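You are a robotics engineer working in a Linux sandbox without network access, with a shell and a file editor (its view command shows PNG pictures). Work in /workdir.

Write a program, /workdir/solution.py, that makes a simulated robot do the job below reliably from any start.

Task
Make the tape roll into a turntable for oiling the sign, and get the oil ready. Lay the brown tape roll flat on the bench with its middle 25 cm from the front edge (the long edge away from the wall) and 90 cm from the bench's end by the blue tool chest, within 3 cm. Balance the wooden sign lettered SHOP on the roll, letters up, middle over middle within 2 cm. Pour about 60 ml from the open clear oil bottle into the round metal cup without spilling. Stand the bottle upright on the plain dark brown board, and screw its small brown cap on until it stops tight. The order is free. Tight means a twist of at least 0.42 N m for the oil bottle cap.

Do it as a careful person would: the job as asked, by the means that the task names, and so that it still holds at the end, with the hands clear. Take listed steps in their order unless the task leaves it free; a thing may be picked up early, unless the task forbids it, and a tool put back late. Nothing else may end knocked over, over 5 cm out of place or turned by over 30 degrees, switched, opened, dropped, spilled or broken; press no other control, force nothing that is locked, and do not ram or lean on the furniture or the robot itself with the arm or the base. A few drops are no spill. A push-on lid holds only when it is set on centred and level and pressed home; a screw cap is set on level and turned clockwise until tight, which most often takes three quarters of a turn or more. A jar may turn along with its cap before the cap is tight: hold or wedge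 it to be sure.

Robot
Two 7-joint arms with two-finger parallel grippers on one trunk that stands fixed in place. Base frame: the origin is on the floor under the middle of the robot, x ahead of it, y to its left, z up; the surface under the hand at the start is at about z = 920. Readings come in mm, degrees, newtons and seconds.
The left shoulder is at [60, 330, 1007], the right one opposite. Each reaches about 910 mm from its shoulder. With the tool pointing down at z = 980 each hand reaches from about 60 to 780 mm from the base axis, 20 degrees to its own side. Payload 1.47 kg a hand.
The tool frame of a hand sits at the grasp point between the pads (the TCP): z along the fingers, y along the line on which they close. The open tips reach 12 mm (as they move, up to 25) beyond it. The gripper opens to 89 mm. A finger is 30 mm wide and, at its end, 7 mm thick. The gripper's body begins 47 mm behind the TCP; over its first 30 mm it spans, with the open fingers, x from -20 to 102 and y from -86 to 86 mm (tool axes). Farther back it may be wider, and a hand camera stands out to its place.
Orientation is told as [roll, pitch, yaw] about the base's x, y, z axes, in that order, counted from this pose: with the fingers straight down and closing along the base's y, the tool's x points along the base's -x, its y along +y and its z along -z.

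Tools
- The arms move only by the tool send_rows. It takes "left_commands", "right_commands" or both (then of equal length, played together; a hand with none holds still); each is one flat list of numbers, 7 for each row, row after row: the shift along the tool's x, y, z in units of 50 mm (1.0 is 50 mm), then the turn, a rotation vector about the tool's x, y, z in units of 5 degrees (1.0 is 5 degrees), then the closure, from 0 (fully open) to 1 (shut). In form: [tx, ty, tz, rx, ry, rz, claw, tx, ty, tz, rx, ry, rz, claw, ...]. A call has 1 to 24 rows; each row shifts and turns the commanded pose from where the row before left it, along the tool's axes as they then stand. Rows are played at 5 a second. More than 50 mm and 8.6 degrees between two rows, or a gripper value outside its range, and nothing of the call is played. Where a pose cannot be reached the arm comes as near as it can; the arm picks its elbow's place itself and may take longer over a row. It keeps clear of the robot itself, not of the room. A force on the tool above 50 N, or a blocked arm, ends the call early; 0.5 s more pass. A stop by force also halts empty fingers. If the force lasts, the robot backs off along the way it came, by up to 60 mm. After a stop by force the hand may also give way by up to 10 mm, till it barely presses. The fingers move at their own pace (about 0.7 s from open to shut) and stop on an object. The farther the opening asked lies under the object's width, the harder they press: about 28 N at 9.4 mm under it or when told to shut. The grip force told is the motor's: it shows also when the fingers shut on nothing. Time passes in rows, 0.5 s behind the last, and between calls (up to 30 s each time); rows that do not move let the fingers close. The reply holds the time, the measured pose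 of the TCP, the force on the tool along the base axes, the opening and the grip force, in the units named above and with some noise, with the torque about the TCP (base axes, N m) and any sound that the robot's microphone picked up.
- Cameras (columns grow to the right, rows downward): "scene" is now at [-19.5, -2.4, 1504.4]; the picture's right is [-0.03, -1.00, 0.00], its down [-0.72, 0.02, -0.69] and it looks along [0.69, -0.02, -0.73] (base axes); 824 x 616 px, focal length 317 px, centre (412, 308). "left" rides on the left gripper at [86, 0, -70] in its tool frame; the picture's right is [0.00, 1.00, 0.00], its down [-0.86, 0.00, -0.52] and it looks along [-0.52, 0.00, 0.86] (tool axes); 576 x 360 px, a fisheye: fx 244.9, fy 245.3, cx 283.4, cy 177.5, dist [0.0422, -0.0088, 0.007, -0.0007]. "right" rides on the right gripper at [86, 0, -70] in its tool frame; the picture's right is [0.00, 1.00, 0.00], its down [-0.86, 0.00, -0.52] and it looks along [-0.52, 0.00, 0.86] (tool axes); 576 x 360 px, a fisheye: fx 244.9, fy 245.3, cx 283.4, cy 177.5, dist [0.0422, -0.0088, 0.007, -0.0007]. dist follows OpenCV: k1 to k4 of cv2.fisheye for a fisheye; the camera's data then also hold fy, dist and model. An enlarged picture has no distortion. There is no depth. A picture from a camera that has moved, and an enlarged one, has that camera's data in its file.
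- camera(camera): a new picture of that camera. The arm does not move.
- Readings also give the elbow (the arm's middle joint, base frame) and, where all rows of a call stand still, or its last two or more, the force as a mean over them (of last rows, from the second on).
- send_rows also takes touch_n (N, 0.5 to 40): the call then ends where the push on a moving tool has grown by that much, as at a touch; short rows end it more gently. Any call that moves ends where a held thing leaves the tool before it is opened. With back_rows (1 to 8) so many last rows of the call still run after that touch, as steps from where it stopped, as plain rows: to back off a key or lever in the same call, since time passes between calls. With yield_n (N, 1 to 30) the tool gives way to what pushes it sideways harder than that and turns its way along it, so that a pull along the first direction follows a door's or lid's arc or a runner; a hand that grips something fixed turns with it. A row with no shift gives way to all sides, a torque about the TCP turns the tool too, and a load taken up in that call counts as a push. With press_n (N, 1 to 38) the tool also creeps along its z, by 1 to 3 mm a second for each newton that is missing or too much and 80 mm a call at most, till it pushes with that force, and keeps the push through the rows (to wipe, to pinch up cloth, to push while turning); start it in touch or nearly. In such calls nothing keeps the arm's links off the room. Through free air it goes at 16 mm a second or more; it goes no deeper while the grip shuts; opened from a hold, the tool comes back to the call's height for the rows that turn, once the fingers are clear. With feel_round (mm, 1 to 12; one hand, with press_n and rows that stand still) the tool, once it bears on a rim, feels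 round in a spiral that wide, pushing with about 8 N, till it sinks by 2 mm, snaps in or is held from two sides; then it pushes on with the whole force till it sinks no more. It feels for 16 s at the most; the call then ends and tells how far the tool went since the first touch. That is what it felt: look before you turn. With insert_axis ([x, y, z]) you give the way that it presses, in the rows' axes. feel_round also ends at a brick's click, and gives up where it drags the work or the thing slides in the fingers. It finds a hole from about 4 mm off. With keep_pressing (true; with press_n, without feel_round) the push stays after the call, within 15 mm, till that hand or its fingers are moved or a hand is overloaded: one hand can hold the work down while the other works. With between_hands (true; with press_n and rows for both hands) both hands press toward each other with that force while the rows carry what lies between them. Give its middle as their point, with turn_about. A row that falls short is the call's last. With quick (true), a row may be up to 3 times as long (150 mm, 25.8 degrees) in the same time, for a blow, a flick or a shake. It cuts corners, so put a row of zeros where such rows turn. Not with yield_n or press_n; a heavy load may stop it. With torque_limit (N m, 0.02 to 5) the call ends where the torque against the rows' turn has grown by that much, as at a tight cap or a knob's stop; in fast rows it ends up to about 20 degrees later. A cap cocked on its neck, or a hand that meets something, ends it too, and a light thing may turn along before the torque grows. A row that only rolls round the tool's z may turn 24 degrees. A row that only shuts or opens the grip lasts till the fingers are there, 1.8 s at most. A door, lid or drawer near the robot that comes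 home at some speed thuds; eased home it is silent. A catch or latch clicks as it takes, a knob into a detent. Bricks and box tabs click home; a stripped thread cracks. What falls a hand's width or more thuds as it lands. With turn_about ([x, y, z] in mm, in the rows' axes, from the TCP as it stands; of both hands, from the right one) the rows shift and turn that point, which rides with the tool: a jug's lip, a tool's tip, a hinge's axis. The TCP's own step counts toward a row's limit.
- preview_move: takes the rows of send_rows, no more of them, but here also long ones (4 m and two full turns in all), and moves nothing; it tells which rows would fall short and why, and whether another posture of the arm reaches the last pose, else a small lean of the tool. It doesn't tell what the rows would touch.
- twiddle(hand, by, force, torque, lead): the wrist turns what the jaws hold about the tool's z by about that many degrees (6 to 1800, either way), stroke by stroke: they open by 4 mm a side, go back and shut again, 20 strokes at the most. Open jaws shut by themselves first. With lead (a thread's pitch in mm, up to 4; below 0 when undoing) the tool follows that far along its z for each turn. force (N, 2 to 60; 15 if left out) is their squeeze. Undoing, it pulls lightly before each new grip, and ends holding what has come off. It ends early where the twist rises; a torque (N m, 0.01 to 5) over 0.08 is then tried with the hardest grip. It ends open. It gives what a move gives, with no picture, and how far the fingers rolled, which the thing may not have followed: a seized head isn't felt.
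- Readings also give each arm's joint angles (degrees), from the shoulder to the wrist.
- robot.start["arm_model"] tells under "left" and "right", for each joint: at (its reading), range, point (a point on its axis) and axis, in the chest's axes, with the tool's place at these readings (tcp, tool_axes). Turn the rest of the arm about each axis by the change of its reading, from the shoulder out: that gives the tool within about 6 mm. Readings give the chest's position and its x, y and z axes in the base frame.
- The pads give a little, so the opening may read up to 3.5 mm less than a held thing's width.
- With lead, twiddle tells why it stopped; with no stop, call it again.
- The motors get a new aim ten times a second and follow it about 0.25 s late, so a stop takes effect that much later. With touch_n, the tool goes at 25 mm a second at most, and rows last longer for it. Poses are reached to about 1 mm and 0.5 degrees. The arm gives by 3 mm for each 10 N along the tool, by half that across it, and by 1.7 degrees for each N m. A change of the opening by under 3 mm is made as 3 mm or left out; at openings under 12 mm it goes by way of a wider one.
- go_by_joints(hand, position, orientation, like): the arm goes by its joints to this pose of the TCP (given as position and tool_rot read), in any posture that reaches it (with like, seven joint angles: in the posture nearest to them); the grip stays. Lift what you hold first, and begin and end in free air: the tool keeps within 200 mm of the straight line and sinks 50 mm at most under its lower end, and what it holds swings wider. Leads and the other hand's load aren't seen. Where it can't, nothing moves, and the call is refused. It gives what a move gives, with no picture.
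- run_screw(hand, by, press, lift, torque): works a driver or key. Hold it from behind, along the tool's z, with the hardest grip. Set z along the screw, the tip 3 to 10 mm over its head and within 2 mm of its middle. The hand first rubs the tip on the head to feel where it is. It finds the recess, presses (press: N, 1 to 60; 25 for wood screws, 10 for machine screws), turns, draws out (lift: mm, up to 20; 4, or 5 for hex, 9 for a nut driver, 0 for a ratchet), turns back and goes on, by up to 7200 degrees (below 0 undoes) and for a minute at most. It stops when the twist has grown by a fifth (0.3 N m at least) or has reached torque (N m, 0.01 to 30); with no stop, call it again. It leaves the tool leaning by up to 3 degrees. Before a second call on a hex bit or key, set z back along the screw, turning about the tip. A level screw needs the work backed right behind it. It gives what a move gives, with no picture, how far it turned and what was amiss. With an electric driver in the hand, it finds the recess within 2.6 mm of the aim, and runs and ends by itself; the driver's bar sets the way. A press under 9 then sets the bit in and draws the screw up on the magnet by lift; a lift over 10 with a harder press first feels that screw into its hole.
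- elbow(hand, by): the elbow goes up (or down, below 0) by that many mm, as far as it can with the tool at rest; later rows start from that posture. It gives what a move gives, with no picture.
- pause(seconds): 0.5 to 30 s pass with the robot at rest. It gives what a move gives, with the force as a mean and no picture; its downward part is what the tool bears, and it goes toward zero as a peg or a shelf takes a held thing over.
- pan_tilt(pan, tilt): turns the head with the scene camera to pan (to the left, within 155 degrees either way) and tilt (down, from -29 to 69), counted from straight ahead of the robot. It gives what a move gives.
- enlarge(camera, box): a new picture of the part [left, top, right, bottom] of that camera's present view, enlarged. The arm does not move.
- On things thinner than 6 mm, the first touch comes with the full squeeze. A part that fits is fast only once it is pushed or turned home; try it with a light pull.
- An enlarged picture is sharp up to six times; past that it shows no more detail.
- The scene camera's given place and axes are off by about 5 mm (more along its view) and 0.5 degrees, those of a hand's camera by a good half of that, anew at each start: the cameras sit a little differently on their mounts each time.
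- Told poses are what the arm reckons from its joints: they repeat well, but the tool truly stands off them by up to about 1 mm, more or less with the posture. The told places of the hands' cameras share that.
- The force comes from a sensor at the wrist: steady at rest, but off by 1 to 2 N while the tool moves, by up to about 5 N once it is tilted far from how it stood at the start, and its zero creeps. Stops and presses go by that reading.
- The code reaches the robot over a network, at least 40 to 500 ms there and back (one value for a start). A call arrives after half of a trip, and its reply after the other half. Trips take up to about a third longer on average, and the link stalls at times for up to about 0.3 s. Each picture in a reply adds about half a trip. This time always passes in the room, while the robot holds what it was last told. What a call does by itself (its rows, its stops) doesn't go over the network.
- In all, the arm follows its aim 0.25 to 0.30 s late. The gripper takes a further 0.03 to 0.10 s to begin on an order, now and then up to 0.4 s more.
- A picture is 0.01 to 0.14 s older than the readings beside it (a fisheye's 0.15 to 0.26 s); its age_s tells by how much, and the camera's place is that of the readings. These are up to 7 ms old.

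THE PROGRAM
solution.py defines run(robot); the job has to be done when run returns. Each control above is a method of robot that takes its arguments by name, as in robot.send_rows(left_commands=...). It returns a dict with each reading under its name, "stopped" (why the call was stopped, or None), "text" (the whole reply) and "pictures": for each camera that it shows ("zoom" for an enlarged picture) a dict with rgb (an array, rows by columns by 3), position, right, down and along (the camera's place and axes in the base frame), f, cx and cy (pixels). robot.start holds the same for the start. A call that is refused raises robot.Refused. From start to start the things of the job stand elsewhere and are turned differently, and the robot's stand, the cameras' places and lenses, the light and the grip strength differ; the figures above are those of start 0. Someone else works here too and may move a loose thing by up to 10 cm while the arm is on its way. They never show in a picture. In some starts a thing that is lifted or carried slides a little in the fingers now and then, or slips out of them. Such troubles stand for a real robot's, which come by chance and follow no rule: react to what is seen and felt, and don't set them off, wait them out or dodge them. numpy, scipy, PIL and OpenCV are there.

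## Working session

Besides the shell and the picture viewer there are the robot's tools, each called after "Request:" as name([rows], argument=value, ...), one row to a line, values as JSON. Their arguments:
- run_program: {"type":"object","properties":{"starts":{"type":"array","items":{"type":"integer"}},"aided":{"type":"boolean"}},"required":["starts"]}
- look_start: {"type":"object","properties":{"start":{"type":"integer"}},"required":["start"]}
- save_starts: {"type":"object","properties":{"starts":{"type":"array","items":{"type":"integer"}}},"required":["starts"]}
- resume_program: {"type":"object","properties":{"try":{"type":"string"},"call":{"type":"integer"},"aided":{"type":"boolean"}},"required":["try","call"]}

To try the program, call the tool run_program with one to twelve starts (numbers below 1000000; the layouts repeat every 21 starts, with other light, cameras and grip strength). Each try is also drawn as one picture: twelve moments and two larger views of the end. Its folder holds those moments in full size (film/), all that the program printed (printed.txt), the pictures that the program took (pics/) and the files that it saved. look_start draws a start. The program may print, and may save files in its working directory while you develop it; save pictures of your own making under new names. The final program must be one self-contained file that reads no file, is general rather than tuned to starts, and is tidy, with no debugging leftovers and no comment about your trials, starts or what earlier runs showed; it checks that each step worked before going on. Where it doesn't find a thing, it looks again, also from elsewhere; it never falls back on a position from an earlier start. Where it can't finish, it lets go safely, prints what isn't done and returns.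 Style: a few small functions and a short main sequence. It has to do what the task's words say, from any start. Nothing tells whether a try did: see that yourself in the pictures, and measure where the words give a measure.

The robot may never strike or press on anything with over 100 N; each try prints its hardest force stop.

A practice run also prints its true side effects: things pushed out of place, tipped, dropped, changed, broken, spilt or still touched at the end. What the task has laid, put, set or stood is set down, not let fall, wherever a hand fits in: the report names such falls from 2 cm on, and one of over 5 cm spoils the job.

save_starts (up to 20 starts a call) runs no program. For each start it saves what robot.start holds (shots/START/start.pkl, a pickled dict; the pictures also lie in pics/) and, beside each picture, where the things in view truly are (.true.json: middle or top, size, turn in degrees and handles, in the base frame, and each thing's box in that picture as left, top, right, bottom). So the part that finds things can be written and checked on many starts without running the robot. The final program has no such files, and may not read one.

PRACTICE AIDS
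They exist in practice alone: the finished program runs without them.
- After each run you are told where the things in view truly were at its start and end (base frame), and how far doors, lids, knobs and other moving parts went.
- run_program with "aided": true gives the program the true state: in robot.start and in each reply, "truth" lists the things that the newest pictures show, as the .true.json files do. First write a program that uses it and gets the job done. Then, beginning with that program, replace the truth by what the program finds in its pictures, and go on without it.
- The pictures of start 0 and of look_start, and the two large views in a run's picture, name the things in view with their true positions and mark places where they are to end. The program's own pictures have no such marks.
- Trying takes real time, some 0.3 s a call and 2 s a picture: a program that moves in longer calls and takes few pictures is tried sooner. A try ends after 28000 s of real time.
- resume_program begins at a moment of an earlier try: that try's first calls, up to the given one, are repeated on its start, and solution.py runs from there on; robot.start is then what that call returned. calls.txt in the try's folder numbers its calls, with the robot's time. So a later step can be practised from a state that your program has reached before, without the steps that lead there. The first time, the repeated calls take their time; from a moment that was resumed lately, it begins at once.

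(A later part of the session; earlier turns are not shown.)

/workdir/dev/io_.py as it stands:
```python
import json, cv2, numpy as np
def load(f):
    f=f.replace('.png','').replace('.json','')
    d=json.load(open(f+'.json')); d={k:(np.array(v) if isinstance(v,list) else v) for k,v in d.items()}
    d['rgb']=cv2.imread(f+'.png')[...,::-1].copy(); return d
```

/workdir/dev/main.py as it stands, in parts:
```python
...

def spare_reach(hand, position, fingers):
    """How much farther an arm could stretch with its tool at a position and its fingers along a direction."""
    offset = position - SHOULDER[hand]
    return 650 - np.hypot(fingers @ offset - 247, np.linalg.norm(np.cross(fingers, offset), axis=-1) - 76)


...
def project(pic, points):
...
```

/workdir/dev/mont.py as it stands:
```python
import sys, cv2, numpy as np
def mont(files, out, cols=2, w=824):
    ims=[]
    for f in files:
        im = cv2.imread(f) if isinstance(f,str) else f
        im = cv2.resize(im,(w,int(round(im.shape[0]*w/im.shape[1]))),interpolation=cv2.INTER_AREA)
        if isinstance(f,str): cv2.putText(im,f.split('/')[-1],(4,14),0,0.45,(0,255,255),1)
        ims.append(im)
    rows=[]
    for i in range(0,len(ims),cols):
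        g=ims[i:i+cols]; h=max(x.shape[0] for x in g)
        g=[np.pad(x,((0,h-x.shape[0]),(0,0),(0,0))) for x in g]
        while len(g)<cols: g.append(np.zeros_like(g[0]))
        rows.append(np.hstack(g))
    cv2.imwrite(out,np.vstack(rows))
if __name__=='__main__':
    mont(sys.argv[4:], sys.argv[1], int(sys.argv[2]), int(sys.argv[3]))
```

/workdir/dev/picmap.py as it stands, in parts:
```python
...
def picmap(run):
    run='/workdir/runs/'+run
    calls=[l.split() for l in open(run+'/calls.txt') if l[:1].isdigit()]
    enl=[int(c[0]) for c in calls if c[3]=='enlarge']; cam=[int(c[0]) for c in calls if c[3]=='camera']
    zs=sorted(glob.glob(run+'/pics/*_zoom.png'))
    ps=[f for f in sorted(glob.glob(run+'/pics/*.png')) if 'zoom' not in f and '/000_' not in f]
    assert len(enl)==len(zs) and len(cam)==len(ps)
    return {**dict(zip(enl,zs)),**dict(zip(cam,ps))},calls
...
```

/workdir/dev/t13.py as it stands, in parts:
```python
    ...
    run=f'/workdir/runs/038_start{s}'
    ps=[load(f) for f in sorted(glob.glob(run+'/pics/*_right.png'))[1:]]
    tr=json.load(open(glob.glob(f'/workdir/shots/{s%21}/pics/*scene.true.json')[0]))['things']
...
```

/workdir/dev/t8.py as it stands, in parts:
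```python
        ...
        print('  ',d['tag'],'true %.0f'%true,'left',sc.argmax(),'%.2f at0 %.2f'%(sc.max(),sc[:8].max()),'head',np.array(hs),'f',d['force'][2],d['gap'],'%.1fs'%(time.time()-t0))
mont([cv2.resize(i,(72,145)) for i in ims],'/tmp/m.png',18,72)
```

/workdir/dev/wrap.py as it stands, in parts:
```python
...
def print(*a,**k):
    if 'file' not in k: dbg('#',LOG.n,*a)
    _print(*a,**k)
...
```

Request:
run_program(starts=[84,85,86,87,88,89,90,91,92,93,94,95])

```text
start 84: the program ran to its end; ended at 454 s after 307 calls; force stops 0; side effects: none; picture: runs/041_start84/film.png
truly, at the start (base frame, mm): tape roll middle [371.0, -196.0, 937.0], turned 95.0 degrees; bench wing top top [820.0, 130.0, 920.0], turned -90.0 degrees; engraved shop sign middle [751.0, -344.0, 929.0], turned -90.0 degrees; finishing oil bottle middle [692.0, -133.0, 1004.0], turned 15.0 degrees; oil cup middle [482.0, 329.0, 950.0], turned 3.0 degrees; walnut blank middle [675.0, 54.0, 929.0], turned 4.0 degrees; oil bottle cap middle [450.0, -60.0, 928.0], turned -90.0 degrees
truly, at the end (base frame, mm): tape roll middle [587.0, -144.0, 937.0], turned 95.0 degrees; bench wing top top [820.0, 130.0, 920.0], turned -90.0 degrees; engraved shop sign middle [587.0, -145.0, 964.0], turned -90.0 degrees; finishing oil bottle middle [676.0, 49.0, 1022.0], turned 23.0 degrees; oil cup middle [482.0, 329.0, 950.0], turned 3.0 degrees; walnut blank middle [675.0, 54.0, 929.0], turned 4.0 degrees; rubber stamp middle [650.0, 475.0, 959.0], turned -78.0 degrees; job card middle [660.0, 620.0, 920.0], turned -97.0 degrees; sponge middle [675.0, 365.0, 936.0]
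measure_bench done 
find_things done 
true_hand_camera done 
pour_oil done 60 ml
screw_cap_on done 
stand_on_board done 
lay_tape: the fingers did not close on the tape
lay_tape done 
balance_sign done 
The job is done.

start 85: the program ran to its end; ended at 369 s after 275 calls; force stops 0; side effects: none; picture: runs/041_start85/film.png
truly, at the start (base frame, mm): tape roll middle [380.0, -229.0, 937.0], turned 2.0 degrees; bench wing top top [770.0, 180.0, 920.0], turned -90.0 degrees; engraved shop sign middle [596.0, -304.0, 929.0], turned -90.0 degrees; finishing oil bottle middle [412.0, -115.0, 1004.0], turned 153.0 degrees; oil cup middle [470.0, 414.0, 950.0], turned 22.0 degrees; walnut blank middle [599.0, 80.0, 929.0], turned -68.0 degrees; oil bottle cap middle [400.0, -10.0, 928.0], turned -90.0 degrees
truly, at the end (base frame, mm): tape roll middle [533.0, -88.0, 937.0], turned 2.0 degrees; bench wing top top [770.0, 180.0, 920.0], turned -90.0 degrees; engraved shop sign middle [534.0, -87.0, 964.0], turned -70.0 degrees; finishing oil bottle middle [600.0, 81.0, 1022.0], turned -176.0 degrees; oil cup middle [470.0, 414.0, 950.0], turned 22.0 degrees; walnut blank middle [599.0, 80.0, 929.0], turned -68.0 degrees; rubber stamp middle [600.0, 525.0, 959.0], turned -78.0 degrees; sponge middle [625.0, 415.0, 936.0]; job card middle [610.0, 670.0, 920.0], turned -97.0 degrees; bench brush middle [735.0, 440.0, 959.0], turned -88.0 degrees; sanding block middle [635.0, 305.0, 935.0], turned -18.0 degrees
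measure_bench done 
find_things done 
true_hand_camera done 
pour_oil done 61 ml
screw_cap_on done 
stand_on_board done 
lay_tape done 
balance_sign done 
The job is done.

start 86: the program ran to its end; ended at 432 s after 280 calls; force stops 0; side effects: none; picture: runs/041_start86/film.png
truly, at the start (base frame, mm): tape roll middle [517.0, -258.0, 937.0], turned 96.0 degrees; bench wing top top [770.0, 180.0, 920.0], turned -90.0 degrees; engraved shop sign middle [630.0, -367.0, 929.0], turned -90.0 degrees; finishing oil bottle middle [318.0, 9.0, 1004.0], turned 89.0 degrees; oil cup middle [393.0, 227.0, 950.0], turned -173.0 degrees; walnut blank middle [552.0, 69.0, 929.0], turned 87.0 degrees; oil bottle cap middle [400.0, -10.0, 928.0], turned -90.0 degrees
truly, at the end (base frame, mm): tape roll middle [531.0, -90.0, 937.0], turned 97.0 degrees; bench wing top top [770.0, 180.0, 920.0], turned -90.0 degrees; engraved shop sign middle [530.0, -89.0, 964.0], turned -20.0 degrees; finishing oil bottle middle [551.0, 71.0, 1022.0], turned 128.0 degrees; oil cup middle [393.0, 227.0, 950.0], turned -173.0 degrees; walnut blank middle [552.0, 69.0, 929.0], turned 87.0 degrees; rubber stamp middle [600.0, 525.0, 959.0], turned -78.0 degrees; sponge middle [625.0, 415.0, 936.0]; job card middle [610.0, 670.0, 920.0], turned -97.0 degrees; bench brush middle [735.0, 440.0, 959.0], turned -88.0 degrees; sanding block middle [635.0, 305.0, 935.0], turned -18.0 degrees
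measure_bench done 
find_things done 
true_hand_camera done 
pour_oil done 58 ml
screw_cap_on done 
stand_on_board done 
lay_tape done 
balance_sign: the right arm was stopped: stopped in row 6 (right hand): the held thing left the tool; the commanded pose is now the measured one
balance_sign done 
The job is done.

start 87: the program ran to its end; ended at 543 s after 310 calls; force stops 0; side effects: none; picture: runs/041_start87/film.png
truly, at the start (base frame, mm): tape roll middle [439.0, -153.0, 937.0], turned 90.0 degrees; bench wing top top [820.0, 130.0, 920.0], turned -90.0 degrees; engraved shop sign middle [735.0, -363.0, 929.0], turned -90.0 degrees; finishing oil bottle middle [455.0, 38.0, 1004.0], turned -30.0 degrees; oil cup middle [527.0, 365.0, 950.0], turned 7.0 degrees; walnut blank middle [670.0, 115.0, 929.0], turned -84.0 degrees; oil bottle cap middle [450.0, -60.0, 928.0], turned -90.0 degrees
truly, at the end (base frame, mm): tape roll middle [585.0, -134.0, 937.0], turned 93.0 degrees; bench wing top top [820.0, 130.0, 920.0], turned -90.0 degrees; engraved shop sign middle [585.0, -134.0, 964.0], turned -90.0 degrees; finishing oil bottle middle [671.0, 121.0, 1022.0], turned -3.0 degrees; oil cup middle [527.0, 365.0, 950.0], turned 7.0 degrees; walnut blank middle [670.0, 115.0, 929.0], turned -84.0 degrees; rubber stamp middle [650.0, 475.0, 959.0], turned -78.0 degrees; job card middle [660.0, 620.0, 920.0], turned -97.0 degrees; sponge middle [675.0, 365.0, 936.0]
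measure_bench done 
find_things done 
true_hand_camera done 
pour_oil done 61 ml
screw_cap_on done 
stand_on_board done 
lay_tape: the right arm was stopped: stopped in row 3 (right hand): the held thing left the tool; the commanded pose is now the measured one
lay_tape done 
balance_sign: the right arm was stopped: stopped in row 1 (right hand): the held thing left the tool; the commanded pose is now the measured one
balance_sign done 
The job is done.

start 88: the program ran to its end; ended at 535 s after 333 calls; force stops 0; side effects: none; picture: runs/041_start88/film.png
truly, at the start (base frame, mm): tape roll middle [363.0, -207.0, 937.0], turned -96.0 degrees; bench wing top top [720.0, 130.0, 920.0], turned -90.0 degrees; engraved shop sign middle [579.0, -316.0, 929.0], turned -90.0 degrees; finishing oil bottle middle [301.0, 66.0, 1004.0], turned -18.0 degrees; oil cup middle [430.0, 237.0, 950.0], turned -133.0 degrees; walnut blank middle [593.0, -8.0, 929.0], turned -175.0 degrees; oil bottle cap middle [350.0, -60.0, 928.0], turned -90.0 degrees
truly, at the end (base frame, mm): tape roll middle [484.0, -137.0, 937.0], turned -96.0 degrees; bench wing top top [720.0, 130.0, 920.0], turned -90.0 degrees; engraved shop sign middle [484.0, -136.0, 964.0], turned -60.0 degrees; finishing oil bottle middle [595.0, -11.0, 1022.0], turned 50.0 degrees; oil cup middle [430.0, 237.0, 950.0], turned -133.0 degrees; walnut blank middle [593.0, -8.0, 929.0], turned -175.0 degrees; rubber stamp middle [550.0, 475.0, 959.0], turned -78.0 degrees; job card middle [560.0, 620.0, 920.0], turned -97.0 degrees; sponge middle [575.0, 365.0, 936.0]; bench brush middle [685.0, 390.0, 959.0], turned -88.0 degrees; sanding block middle [585.0, 255.0, 935.0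], turned -18.0 degrees; ink pad middle [735.0, 615.0, 928.0], turned -90.0 degrees
measure_bench done 
find_things done 
true_hand_camera done 
pour_oil done 60 ml
screw_cap_on done 
stand_on_board: the capped bottle slid in the fingers
stand_on_board: the capped bottle slid in the fingers
stand_on_board done 
lay_tape done 
balance_sign done 
The job is done.

start 89: the program ran to its end; ended at 416 s after 250 calls; force stops 0; side effects: none; picture: runs/041_start89/film.png
truly, at the start (base frame, mm): tape roll middle [343.0, -356.0, 937.0], turned -6.0 degrees; bench wing top top [720.0, 130.0, 920.0], turned -90.0 degrees; engraved shop sign middle [442.0, -340.0, 929.0], turned -90.0 degrees; finishing oil bottle middle [312.0, 157.0, 1004.0], turned 102.0 degrees; oil cup middle [449.0, 228.0, 950.0], turned 3.0 degrees; walnut blank middle [609.0, -21.0, 929.0], turned -8.0 degrees; oil bottle cap middle [350.0, -60.0, 928.0], turned -90.0 degrees
truly, at the end (base frame, mm): tape roll middle [484.0, -140.0, 937.0], turned -6.0 degrees; bench wing top top [720.0, 130.0, 920.0], turned -90.0 degrees; engraved shop sign middle [484.0, -138.0, 964.0], turned -60.0 degrees; finishing oil bottle middle [609.0, -24.0, 1022.0], turned 132.0 degrees; oil cup middle [449.0, 228.0, 950.0], turned 3.0 degrees; walnut blank middle [609.0, -21.0, 929.0], turned -8.0 degrees; rubber stamp middle [550.0, 475.0, 959.0], turned -78.0 degrees; job card middle [560.0, 620.0, 920.0], turned -97.0 degrees; sponge middle [575.0, 365.0, 936.0]; bench brush middle [685.0, 390.0, 959.0], turned -88.0 degrees; sanding block middle [585.0, 255.0, 935.0], turned -18.0 degrees; ink pad middle [735.0, 615.0, 928.0], turned -90.0 degrees
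measure_bench done 
find_things done 
true_hand_camera done 
pour_oil done 60 ml
screw_cap_on done 
stand_on_board done 
lay_tape done 
balance_sign done 
The job is done.

start 90: the program ran to its end; ended at 447 s after 263 calls; force stops 0; side effects: none; picture: runs/041_start90/film.png
truly, at the start (base frame, mm): tape roll middle [489.0, -270.0, 937.0], turned 6.0 degrees; bench wing top top [770.0, 130.0, 920.0], turned -90.0 degrees; engraved shop sign middle [714.0, -183.0, 929.0], turned -90.0 degrees; finishing oil bottle middle [437.0, 31.0, 1004.0], turned -77.0 degrees; oil cup middle [476.0, 374.0, 950.0], turned -110.0 degrees; walnut blank middle [612.0, 70.0, 929.0], turned 141.0 degrees; oil bottle cap middle [400.0, -60.0, 928.0], turned -90.0 degrees; sanding block middle [635.0, 255.0, 935.0], turned -18.0 degrees; sponge middle [625.0, 365.0, 936.0]
truly, at the end (base frame, mm): tape roll middle [532.0, -134.0, 937.0], turned 6.0 degrees; bench wing top top [770.0, 130.0, 920.0], turned -90.0 degrees; engraved shop sign middle [532.0, -133.0, 964.0], turned -90.0 degrees; finishing oil bottle middle [613.0, 69.0, 1022.0], turned -45.0 degrees; oil cup middle [476.0, 374.0, 950.0], turned -110.0 degrees; walnut blank middle [612.0, 70.0, 929.0], turned 141.0 degrees; rubber stamp middle [600.0, 475.0, 959.0], turned -78.0 degrees; job card middle [610.0, 620.0, 920.0], turned -97.0 degrees; sponge middle [625.0, 365.0, 936.0]; bench brush middle [735.0, 390.0, 959.0], turned -88.0 degrees
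measure_bench done 
find_things done 
true_hand_camera done 
pour_oil done 62 ml
screw_cap_on done 
stand_on_board done 
lay_tape done 
balance_sign done 
The job is done.

start 91: the program ran to its end; ended at 514 s after 308 calls; force stops 0; side effects: none; picture: runs/041_start91/film.png
truly, at the start (base frame, mm): tape roll middle [482.0, -234.0, 937.0], turned 96.0 degrees; bench wing top top [720.0, 180.0, 920.0], turned -90.0 degrees; engraved shop sign middle [663.0, -159.0, 929.0], turned -90.0 degrees; finishing oil bottle middle [425.0, 121.0, 1004.0], turned 164.0 degrees; oil cup middle [376.0, 400.0, 950.0], turned 37.0 degrees; walnut blank middle [575.0, 92.0, 929.0], turned -177.0 degrees; oil bottle cap middle [350.0, -10.0, 928.0], turned -90.0 degrees
truly, at the end (base frame, mm): tape roll middle [483.0, -94.0, 937.0], turned 96.0 degrees; bench wing top top [720.0, 180.0, 920.0], turned -90.0 degrees; engraved shop sign middle [484.0, -93.0, 964.0], turned -90.0 degrees; finishing oil bottle middle [575.0, 94.0, 1022.0], turned -137.0 degrees; oil cup middle [376.0, 400.0, 950.0], turned 37.0 degrees; walnut blank middle [575.0, 92.0, 929.0], turned -177.0 degrees; rubber stamp middle [550.0, 525.0, 959.0], turned -78.0 degrees; sponge middle [575.0, 415.0, 936.0]; job card middle [560.0, 670.0, 920.0], turned -97.0 degrees; bench brush middle [685.0, 440.0, 959.0], turned -88.0 degrees; sanding block middle [585.0, 305.0, 935.0], turned -18.0 degrees; ink pad middle [735.0, 665.0, 928.0], turned -90.0 degrees
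measure_bench done 
find_things done 
true_hand_camera done 
pour_oil done 61 ml
screw_cap_on: the bottle slid in the fingers
screw_cap_on done 
stand_on_board done 
lay_tape: the right arm was stopped: stopped in row 1 (right hand): the held thing left the tool; the commanded pose is now the measured one
lay_tape done 
balance_sign done 
The job is done.

start 92: the program ran to its end; ended at 425 s after 303 calls; force stops 0; side effects: none; picture: runs/041_start92/film.png
truly, at the start (base frame, mm): tape roll middle [320.0, -171.0, 937.0], turned 179.0 degrees; bench wing top top [770.0, 130.0, 920.0], turned -90.0 degrees; engraved shop sign middle [532.0, -314.0, 929.0], turned -90.0 degrees; finishing oil bottle middle [658.0, -54.0, 1004.0], turned 65.0 degrees; oil cup middle [486.0, 392.0, 950.0], turned 30.0 degrees; walnut blank middle [460.0, 158.0, 929.0], turned 129.0 degrees; oil bottle cap middle [400.0, -60.0, 928.0], turned -90.0 degrees
truly, at the end (base frame, mm): tape roll middle [532.0, -136.0, 937.0], turned 180.0 degrees; bench wing top top [770.0, 130.0, 920.0], turned -90.0 degrees; engraved shop sign middle [533.0, -135.0, 964.0], turned -80.0 degrees; finishing oil bottle middle [457.0, 152.0, 1022.0], turned 57.0 degrees; oil cup middle [486.0, 392.0, 950.0], turned 30.0 degrees; walnut blank middle [460.0, 158.0, 929.0], turned 129.0 degrees; rubber stamp middle [600.0, 475.0, 959.0], turned -78.0 degrees; job card middle [610.0, 620.0, 920.0], turned -97.0 degrees; sponge middle [625.0, 365.0, 936.0]; oil bottle cap middle [457.0, 152.0, 1102.0], turned -20.0 degrees; bench brush middle [735.0, 390.0, 959.0], turned -88.0 degrees
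measure_bench done 
find_things done 
true_hand_camera done 
pour_oil done 61 ml
screw_cap_on done 
stand_on_board done 
lay_tape done 
balance_sign: the fingers came down on something at the sign
balance_sign: the right arm was stopped: stopped in row 6 (right hand): the held thing left the tool; the commanded pose is now the measured one
balance_sign done 
The job is done.

start 93: the program ran to its end; ended at 451 s after 262 calls; force stops 0; side effects: none; picture: runs/041_start93/film.png
truly, at the start (base frame, mm): tape roll middle [401.0, -223.0, 937.0], turned -179.0 degrees; bench wing top top [820.0, 130.0, 920.0], turned -90.0 degrees; engraved shop sign middle [734.0, -154.0, 929.0], turned -90.0 degrees; finishing oil bottle middle [550.0, 252.0, 1004.0], turned 145.0 degrees; oil cup middle [409.0, 332.0, 950.0], turned -8.0 degrees; walnut blank middle [721.0, 70.0, 929.0], turned 13.0 degrees; oil bottle cap middle [450.0, -60.0, 928.0], turned -90.0 degrees
truly, at the end (base frame, mm): tape roll middle [586.0, -136.0, 937.0], turned -179.0 degrees; bench wing top top [820.0, 130.0, 920.0], turned -90.0 degrees; engraved shop sign middle [585.0, -135.0, 964.0], turned -90.0 degrees; finishing oil bottle middle [719.0, 70.0, 1022.0], turned 151.0 degrees; oil cup middle [409.0, 332.0, 950.0], turned -8.0 degrees; walnut blank middle [721.0, 70.0, 929.0], turned 13.0 degrees; rubber stamp middle [650.0, 475.0, 959.0], turned -78.0 degrees; job card middle [660.0, 620.0, 920.0], turned -97.0 degrees; sponge middle [675.0, 365.0, 936.0]
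measure_bench done 
find_things done 
true_hand_camera done 
pour_oil done 60 ml
screw_cap_on done 
stand_on_board done 
lay_tape done 
balance_sign done 
The job is done.

start 94: the program ran to its end; ended at 508 s after 306 calls; force stops 0; side effects: none; picture: runs/041_start94/film.png
truly, at the start (base frame, mm): tape roll middle [403.0, -346.0, 937.0], turned 87.0 degrees; bench wing top top [770.0, 80.0, 920.0], turned -90.0 degrees; engraved shop sign middle [696.0, -497.0, 929.0], turned -90.0 degrees; finishing oil bottle middle [401.0, -19.0, 1004.0], turned 40.0 degrees; oil cup middle [467.0, 250.0, 950.0], turned -115.0 degrees; walnut blank middle [649.0, 12.0, 929.0], turned 138.0 degrees; sanding block middle [635.0, 205.0, 935.0], turned -18.0 degrees; oil bottle cap middle [400.0, -110.0, 928.0], turned -90.0 degrees; sponge middle [625.0, 315.0, 936.0]; bench brush middle [735.0, 340.0, 959.0], turned -88.0 degrees; maple plaque middle [840.0, 80.0, 929.0], turned -90.0 degrees
truly, at the end (base frame, mm): tape roll middle [532.0, -190.0, 937.0], turned 94.0 degrees; bench wing top top [770.0, 80.0, 920.0], turned -90.0 degrees; engraved shop sign middle [532.0, -188.0, 964.0], turned -90.0 degrees; finishing oil bottle middle [648.0, 11.0, 1022.0], turned 79.0 degrees; oil cup middle [467.0, 250.0, 950.0], turned -115.0 degrees; walnut blank middle [649.0, 12.0, 929.0], turned 138.0 degrees; rubber stamp middle [600.0, 425.0, 959.0], turned -78.0 degrees; job card middle [610.0, 570.0, 920.0], turned -97.0 degrees; sponge middle [625.0, 315.0, 936.0]
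measure_bench done 
find_things done 
true_hand_camera done 
pour_oil done 60 ml
screw_cap_on done 
stand_on_board: the capped bottle slid in the fingers
stand_on_board done 
lay_tape: the right arm was stopped: stopped in row 1 (right hand): the held thing left the tool; the commanded pose is now the measured one
lay_tape done 
balance_sign done 
The job is done.

start 95: the program ran to its end; ended at 423 s after 252 calls; force stops 0; side effects: none; picture: runs/041_start95/film.png
truly, at the start (base frame, mm): tape roll middle [353.0, -252.0, 937.0], turned 173.0 degrees; bench wing top top [770.0, 180.0, 920.0], turned -90.0 degrees; engraved shop sign middle [708.0, -142.0, 929.0], turned -90.0 degrees; finishing oil bottle middle [374.0, 188.0, 1004.0], turned 46.0 degrees; oil cup middle [395.0, 363.0, 950.0], turned -120.0 degrees; walnut blank middle [674.0, 131.0, 929.0], turned -88.0 degrees; oil bottle cap middle [400.0, -10.0, 928.0], turned -90.0 degrees; sanding block middle [635.0, 305.0, 935.0], turned -18.0 degrees
truly, at the end (base frame, mm): tape roll middle [541.0, -92.0, 937.0], turned 173.0 degrees; bench wing top top [770.0, 180.0, 920.0], turned -90.0 degrees; engraved shop sign middle [540.0, -91.0, 964.0], turned -90.0 degrees; finishing oil bottle middle [674.0, 134.0, 1022.0], turned 87.0 degrees; oil cup middle [395.0, 363.0, 950.0], turned -120.0 degrees; walnut blank middle [674.0, 131.0, 929.0], turned -88.0 degrees; rubber stamp middle [600.0, 525.0, 959.0], turned -78.0 degrees; sponge middle [625.0, 415.0, 936.0]; job card middle [610.0, 670.0, 920.0], turned -97.0 degrees; bench brush middle [735.0, 440.0, 959.0], turned -88.0 degrees; sanding block middle [635.0, 305.0, 935.0], turned -18.0 degrees
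measure_bench done 
find_things done 
true_hand_camera done 
pour_oil done 59 ml
screw_cap_on done 
stand_on_board done 
lay_tape done 
balance_sign done 
The job is done.
```

```bash
cd /workdir; ls runs/041_start88/film; cd dev; python - <<'E'
import glob,cv2
from mont import mont
ims=[]
for s in range(84,96):
    f=sorted(glob.glob(f'/workdir/runs/041_start{s}/film/*'))
    print(s,[x.split('/')[-1] for x in f[-3:]],cv2.imread(f[-1]).shape) if s==84 else None
E
```

```text
00_0s.png
01_29s.png
02_67s.png
03_93s.png
04_117s.png
05_145s.png
06_172s.png
07_218s.png
08_287s.png
09_359s.png
10_448s.png
11_535s.png
84 ['09_327s.png', '10_405s.png', '11_454s.png'] (400, 640, 3)
```

View /workdir/runs/041_start88/film.png

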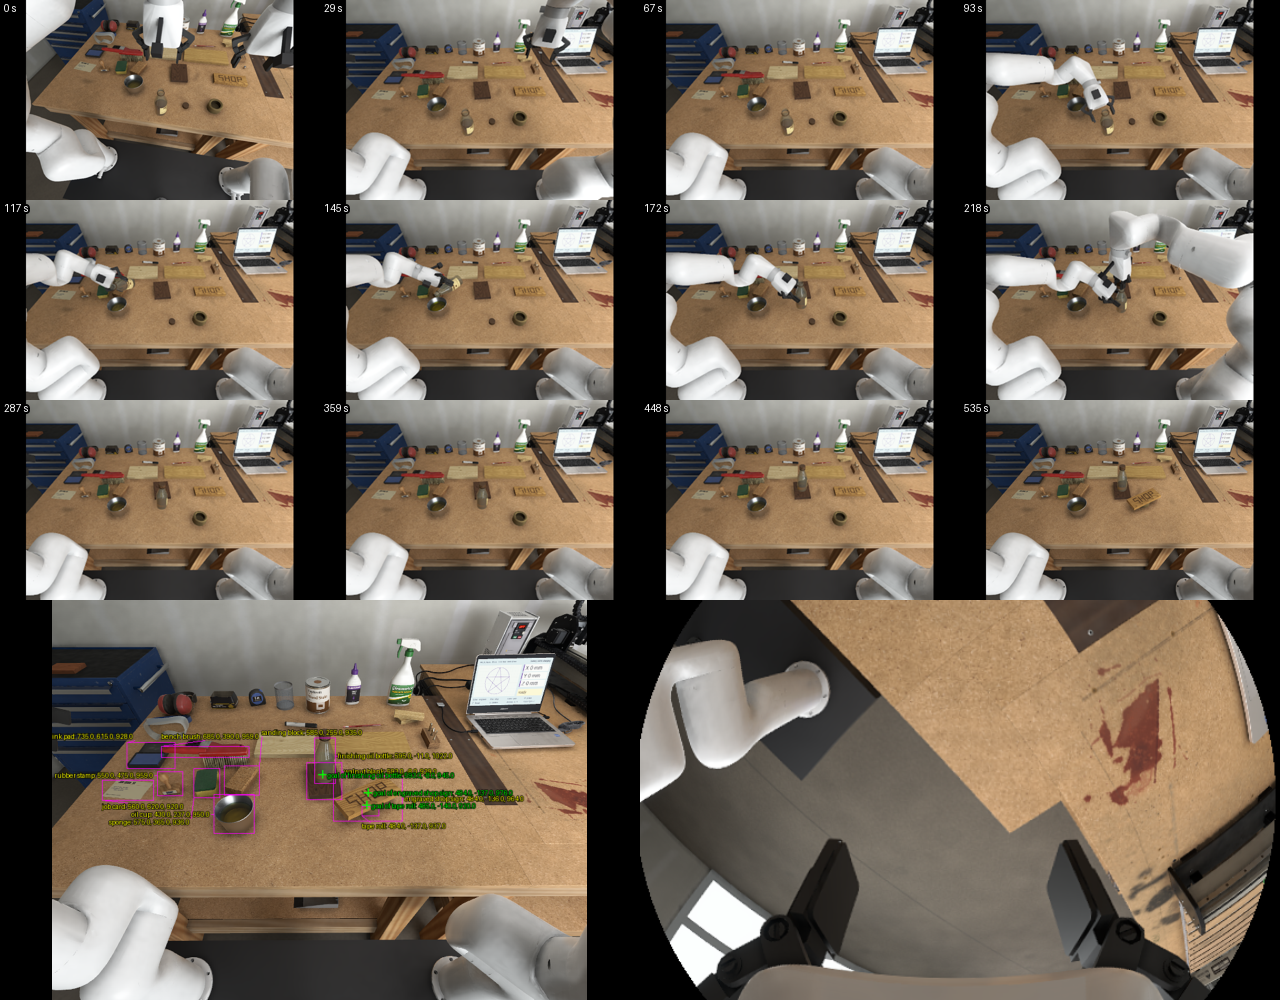

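```bash
cd /workdir/dev; python - <<'E'
import glob,cv2,numpy as np
from mont import mont
from io_ import load
import main as M
B={84:(676,49),85:(600,81),86:(551,71),87:(671,121),88:(595,-11),89:(609,-24),90:(613,69),91:(575,94),92:(457,152),93:(719,70),94:(648,11),95:(674,134)}
ims=[]
for s,b in B.items():
    run=f'/workdir/runs/041_start{s}/pics/'
    for f in sorted(glob.glob(run+'*_zoom.png'))[::-1]:
        p=load(f); u=M.project(p,np.array([*b,1102.])); h,w=p['rgb'].shape[:2]
        if 40<u[0]<w-40 and 40<u[1]<h-40 and p['f']>1000: break
    r=int(45*p['f']/np.linalg.norm(p['position']-[*b,1102]))
    a=cv2.resize(cv2.getRectSubPix(p['rgb'][...,::-1].copy(),(2*r,2*r),(float(u[0]),float(u[1]+r/3))),(160,160))
    cv2.putText(a,str(s),(3,14),0,0.5,(0,255,255),1)
    c=cv2.resize(cv2.imread(sorted(glob.glob(run+'*_right.png'))[-1]),(256,160))
    ims.append(np.hstack([a,c]))
mont(ims,'/tmp/m.png',3,416)
E
```

```text
(no output)
```

View /tmp/m.png

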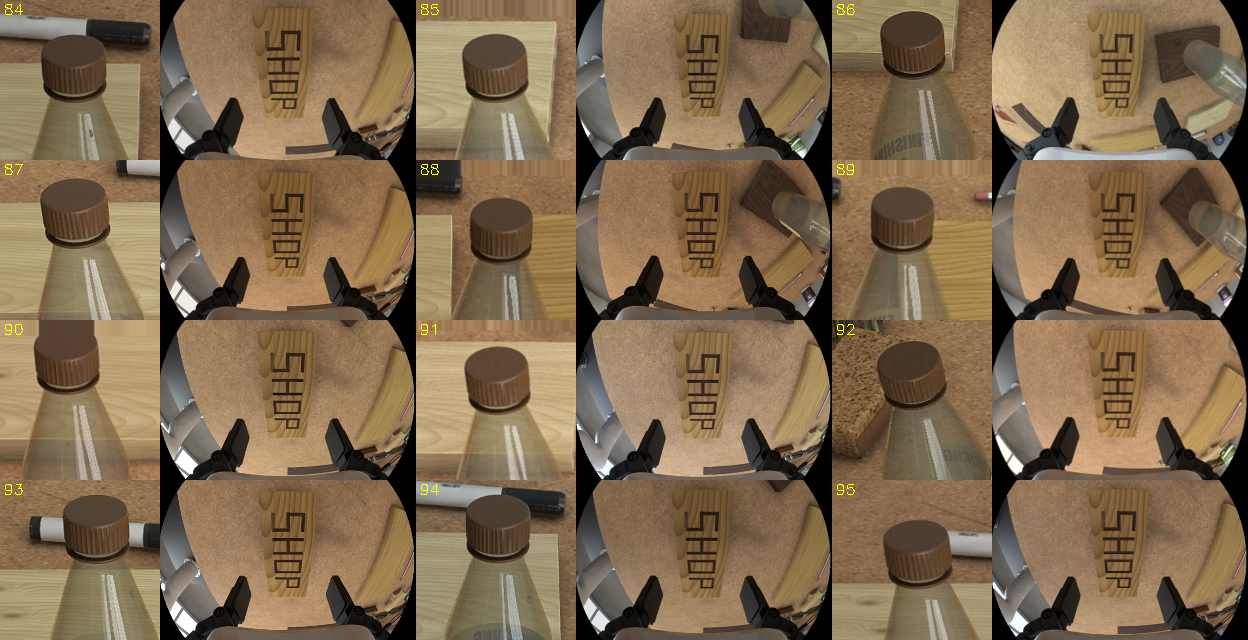

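Request:
run_program(starts=[103,104])

```text
start 103: the simulator could not run this start; take another

start 104: the simulator could not run this start; take another
```

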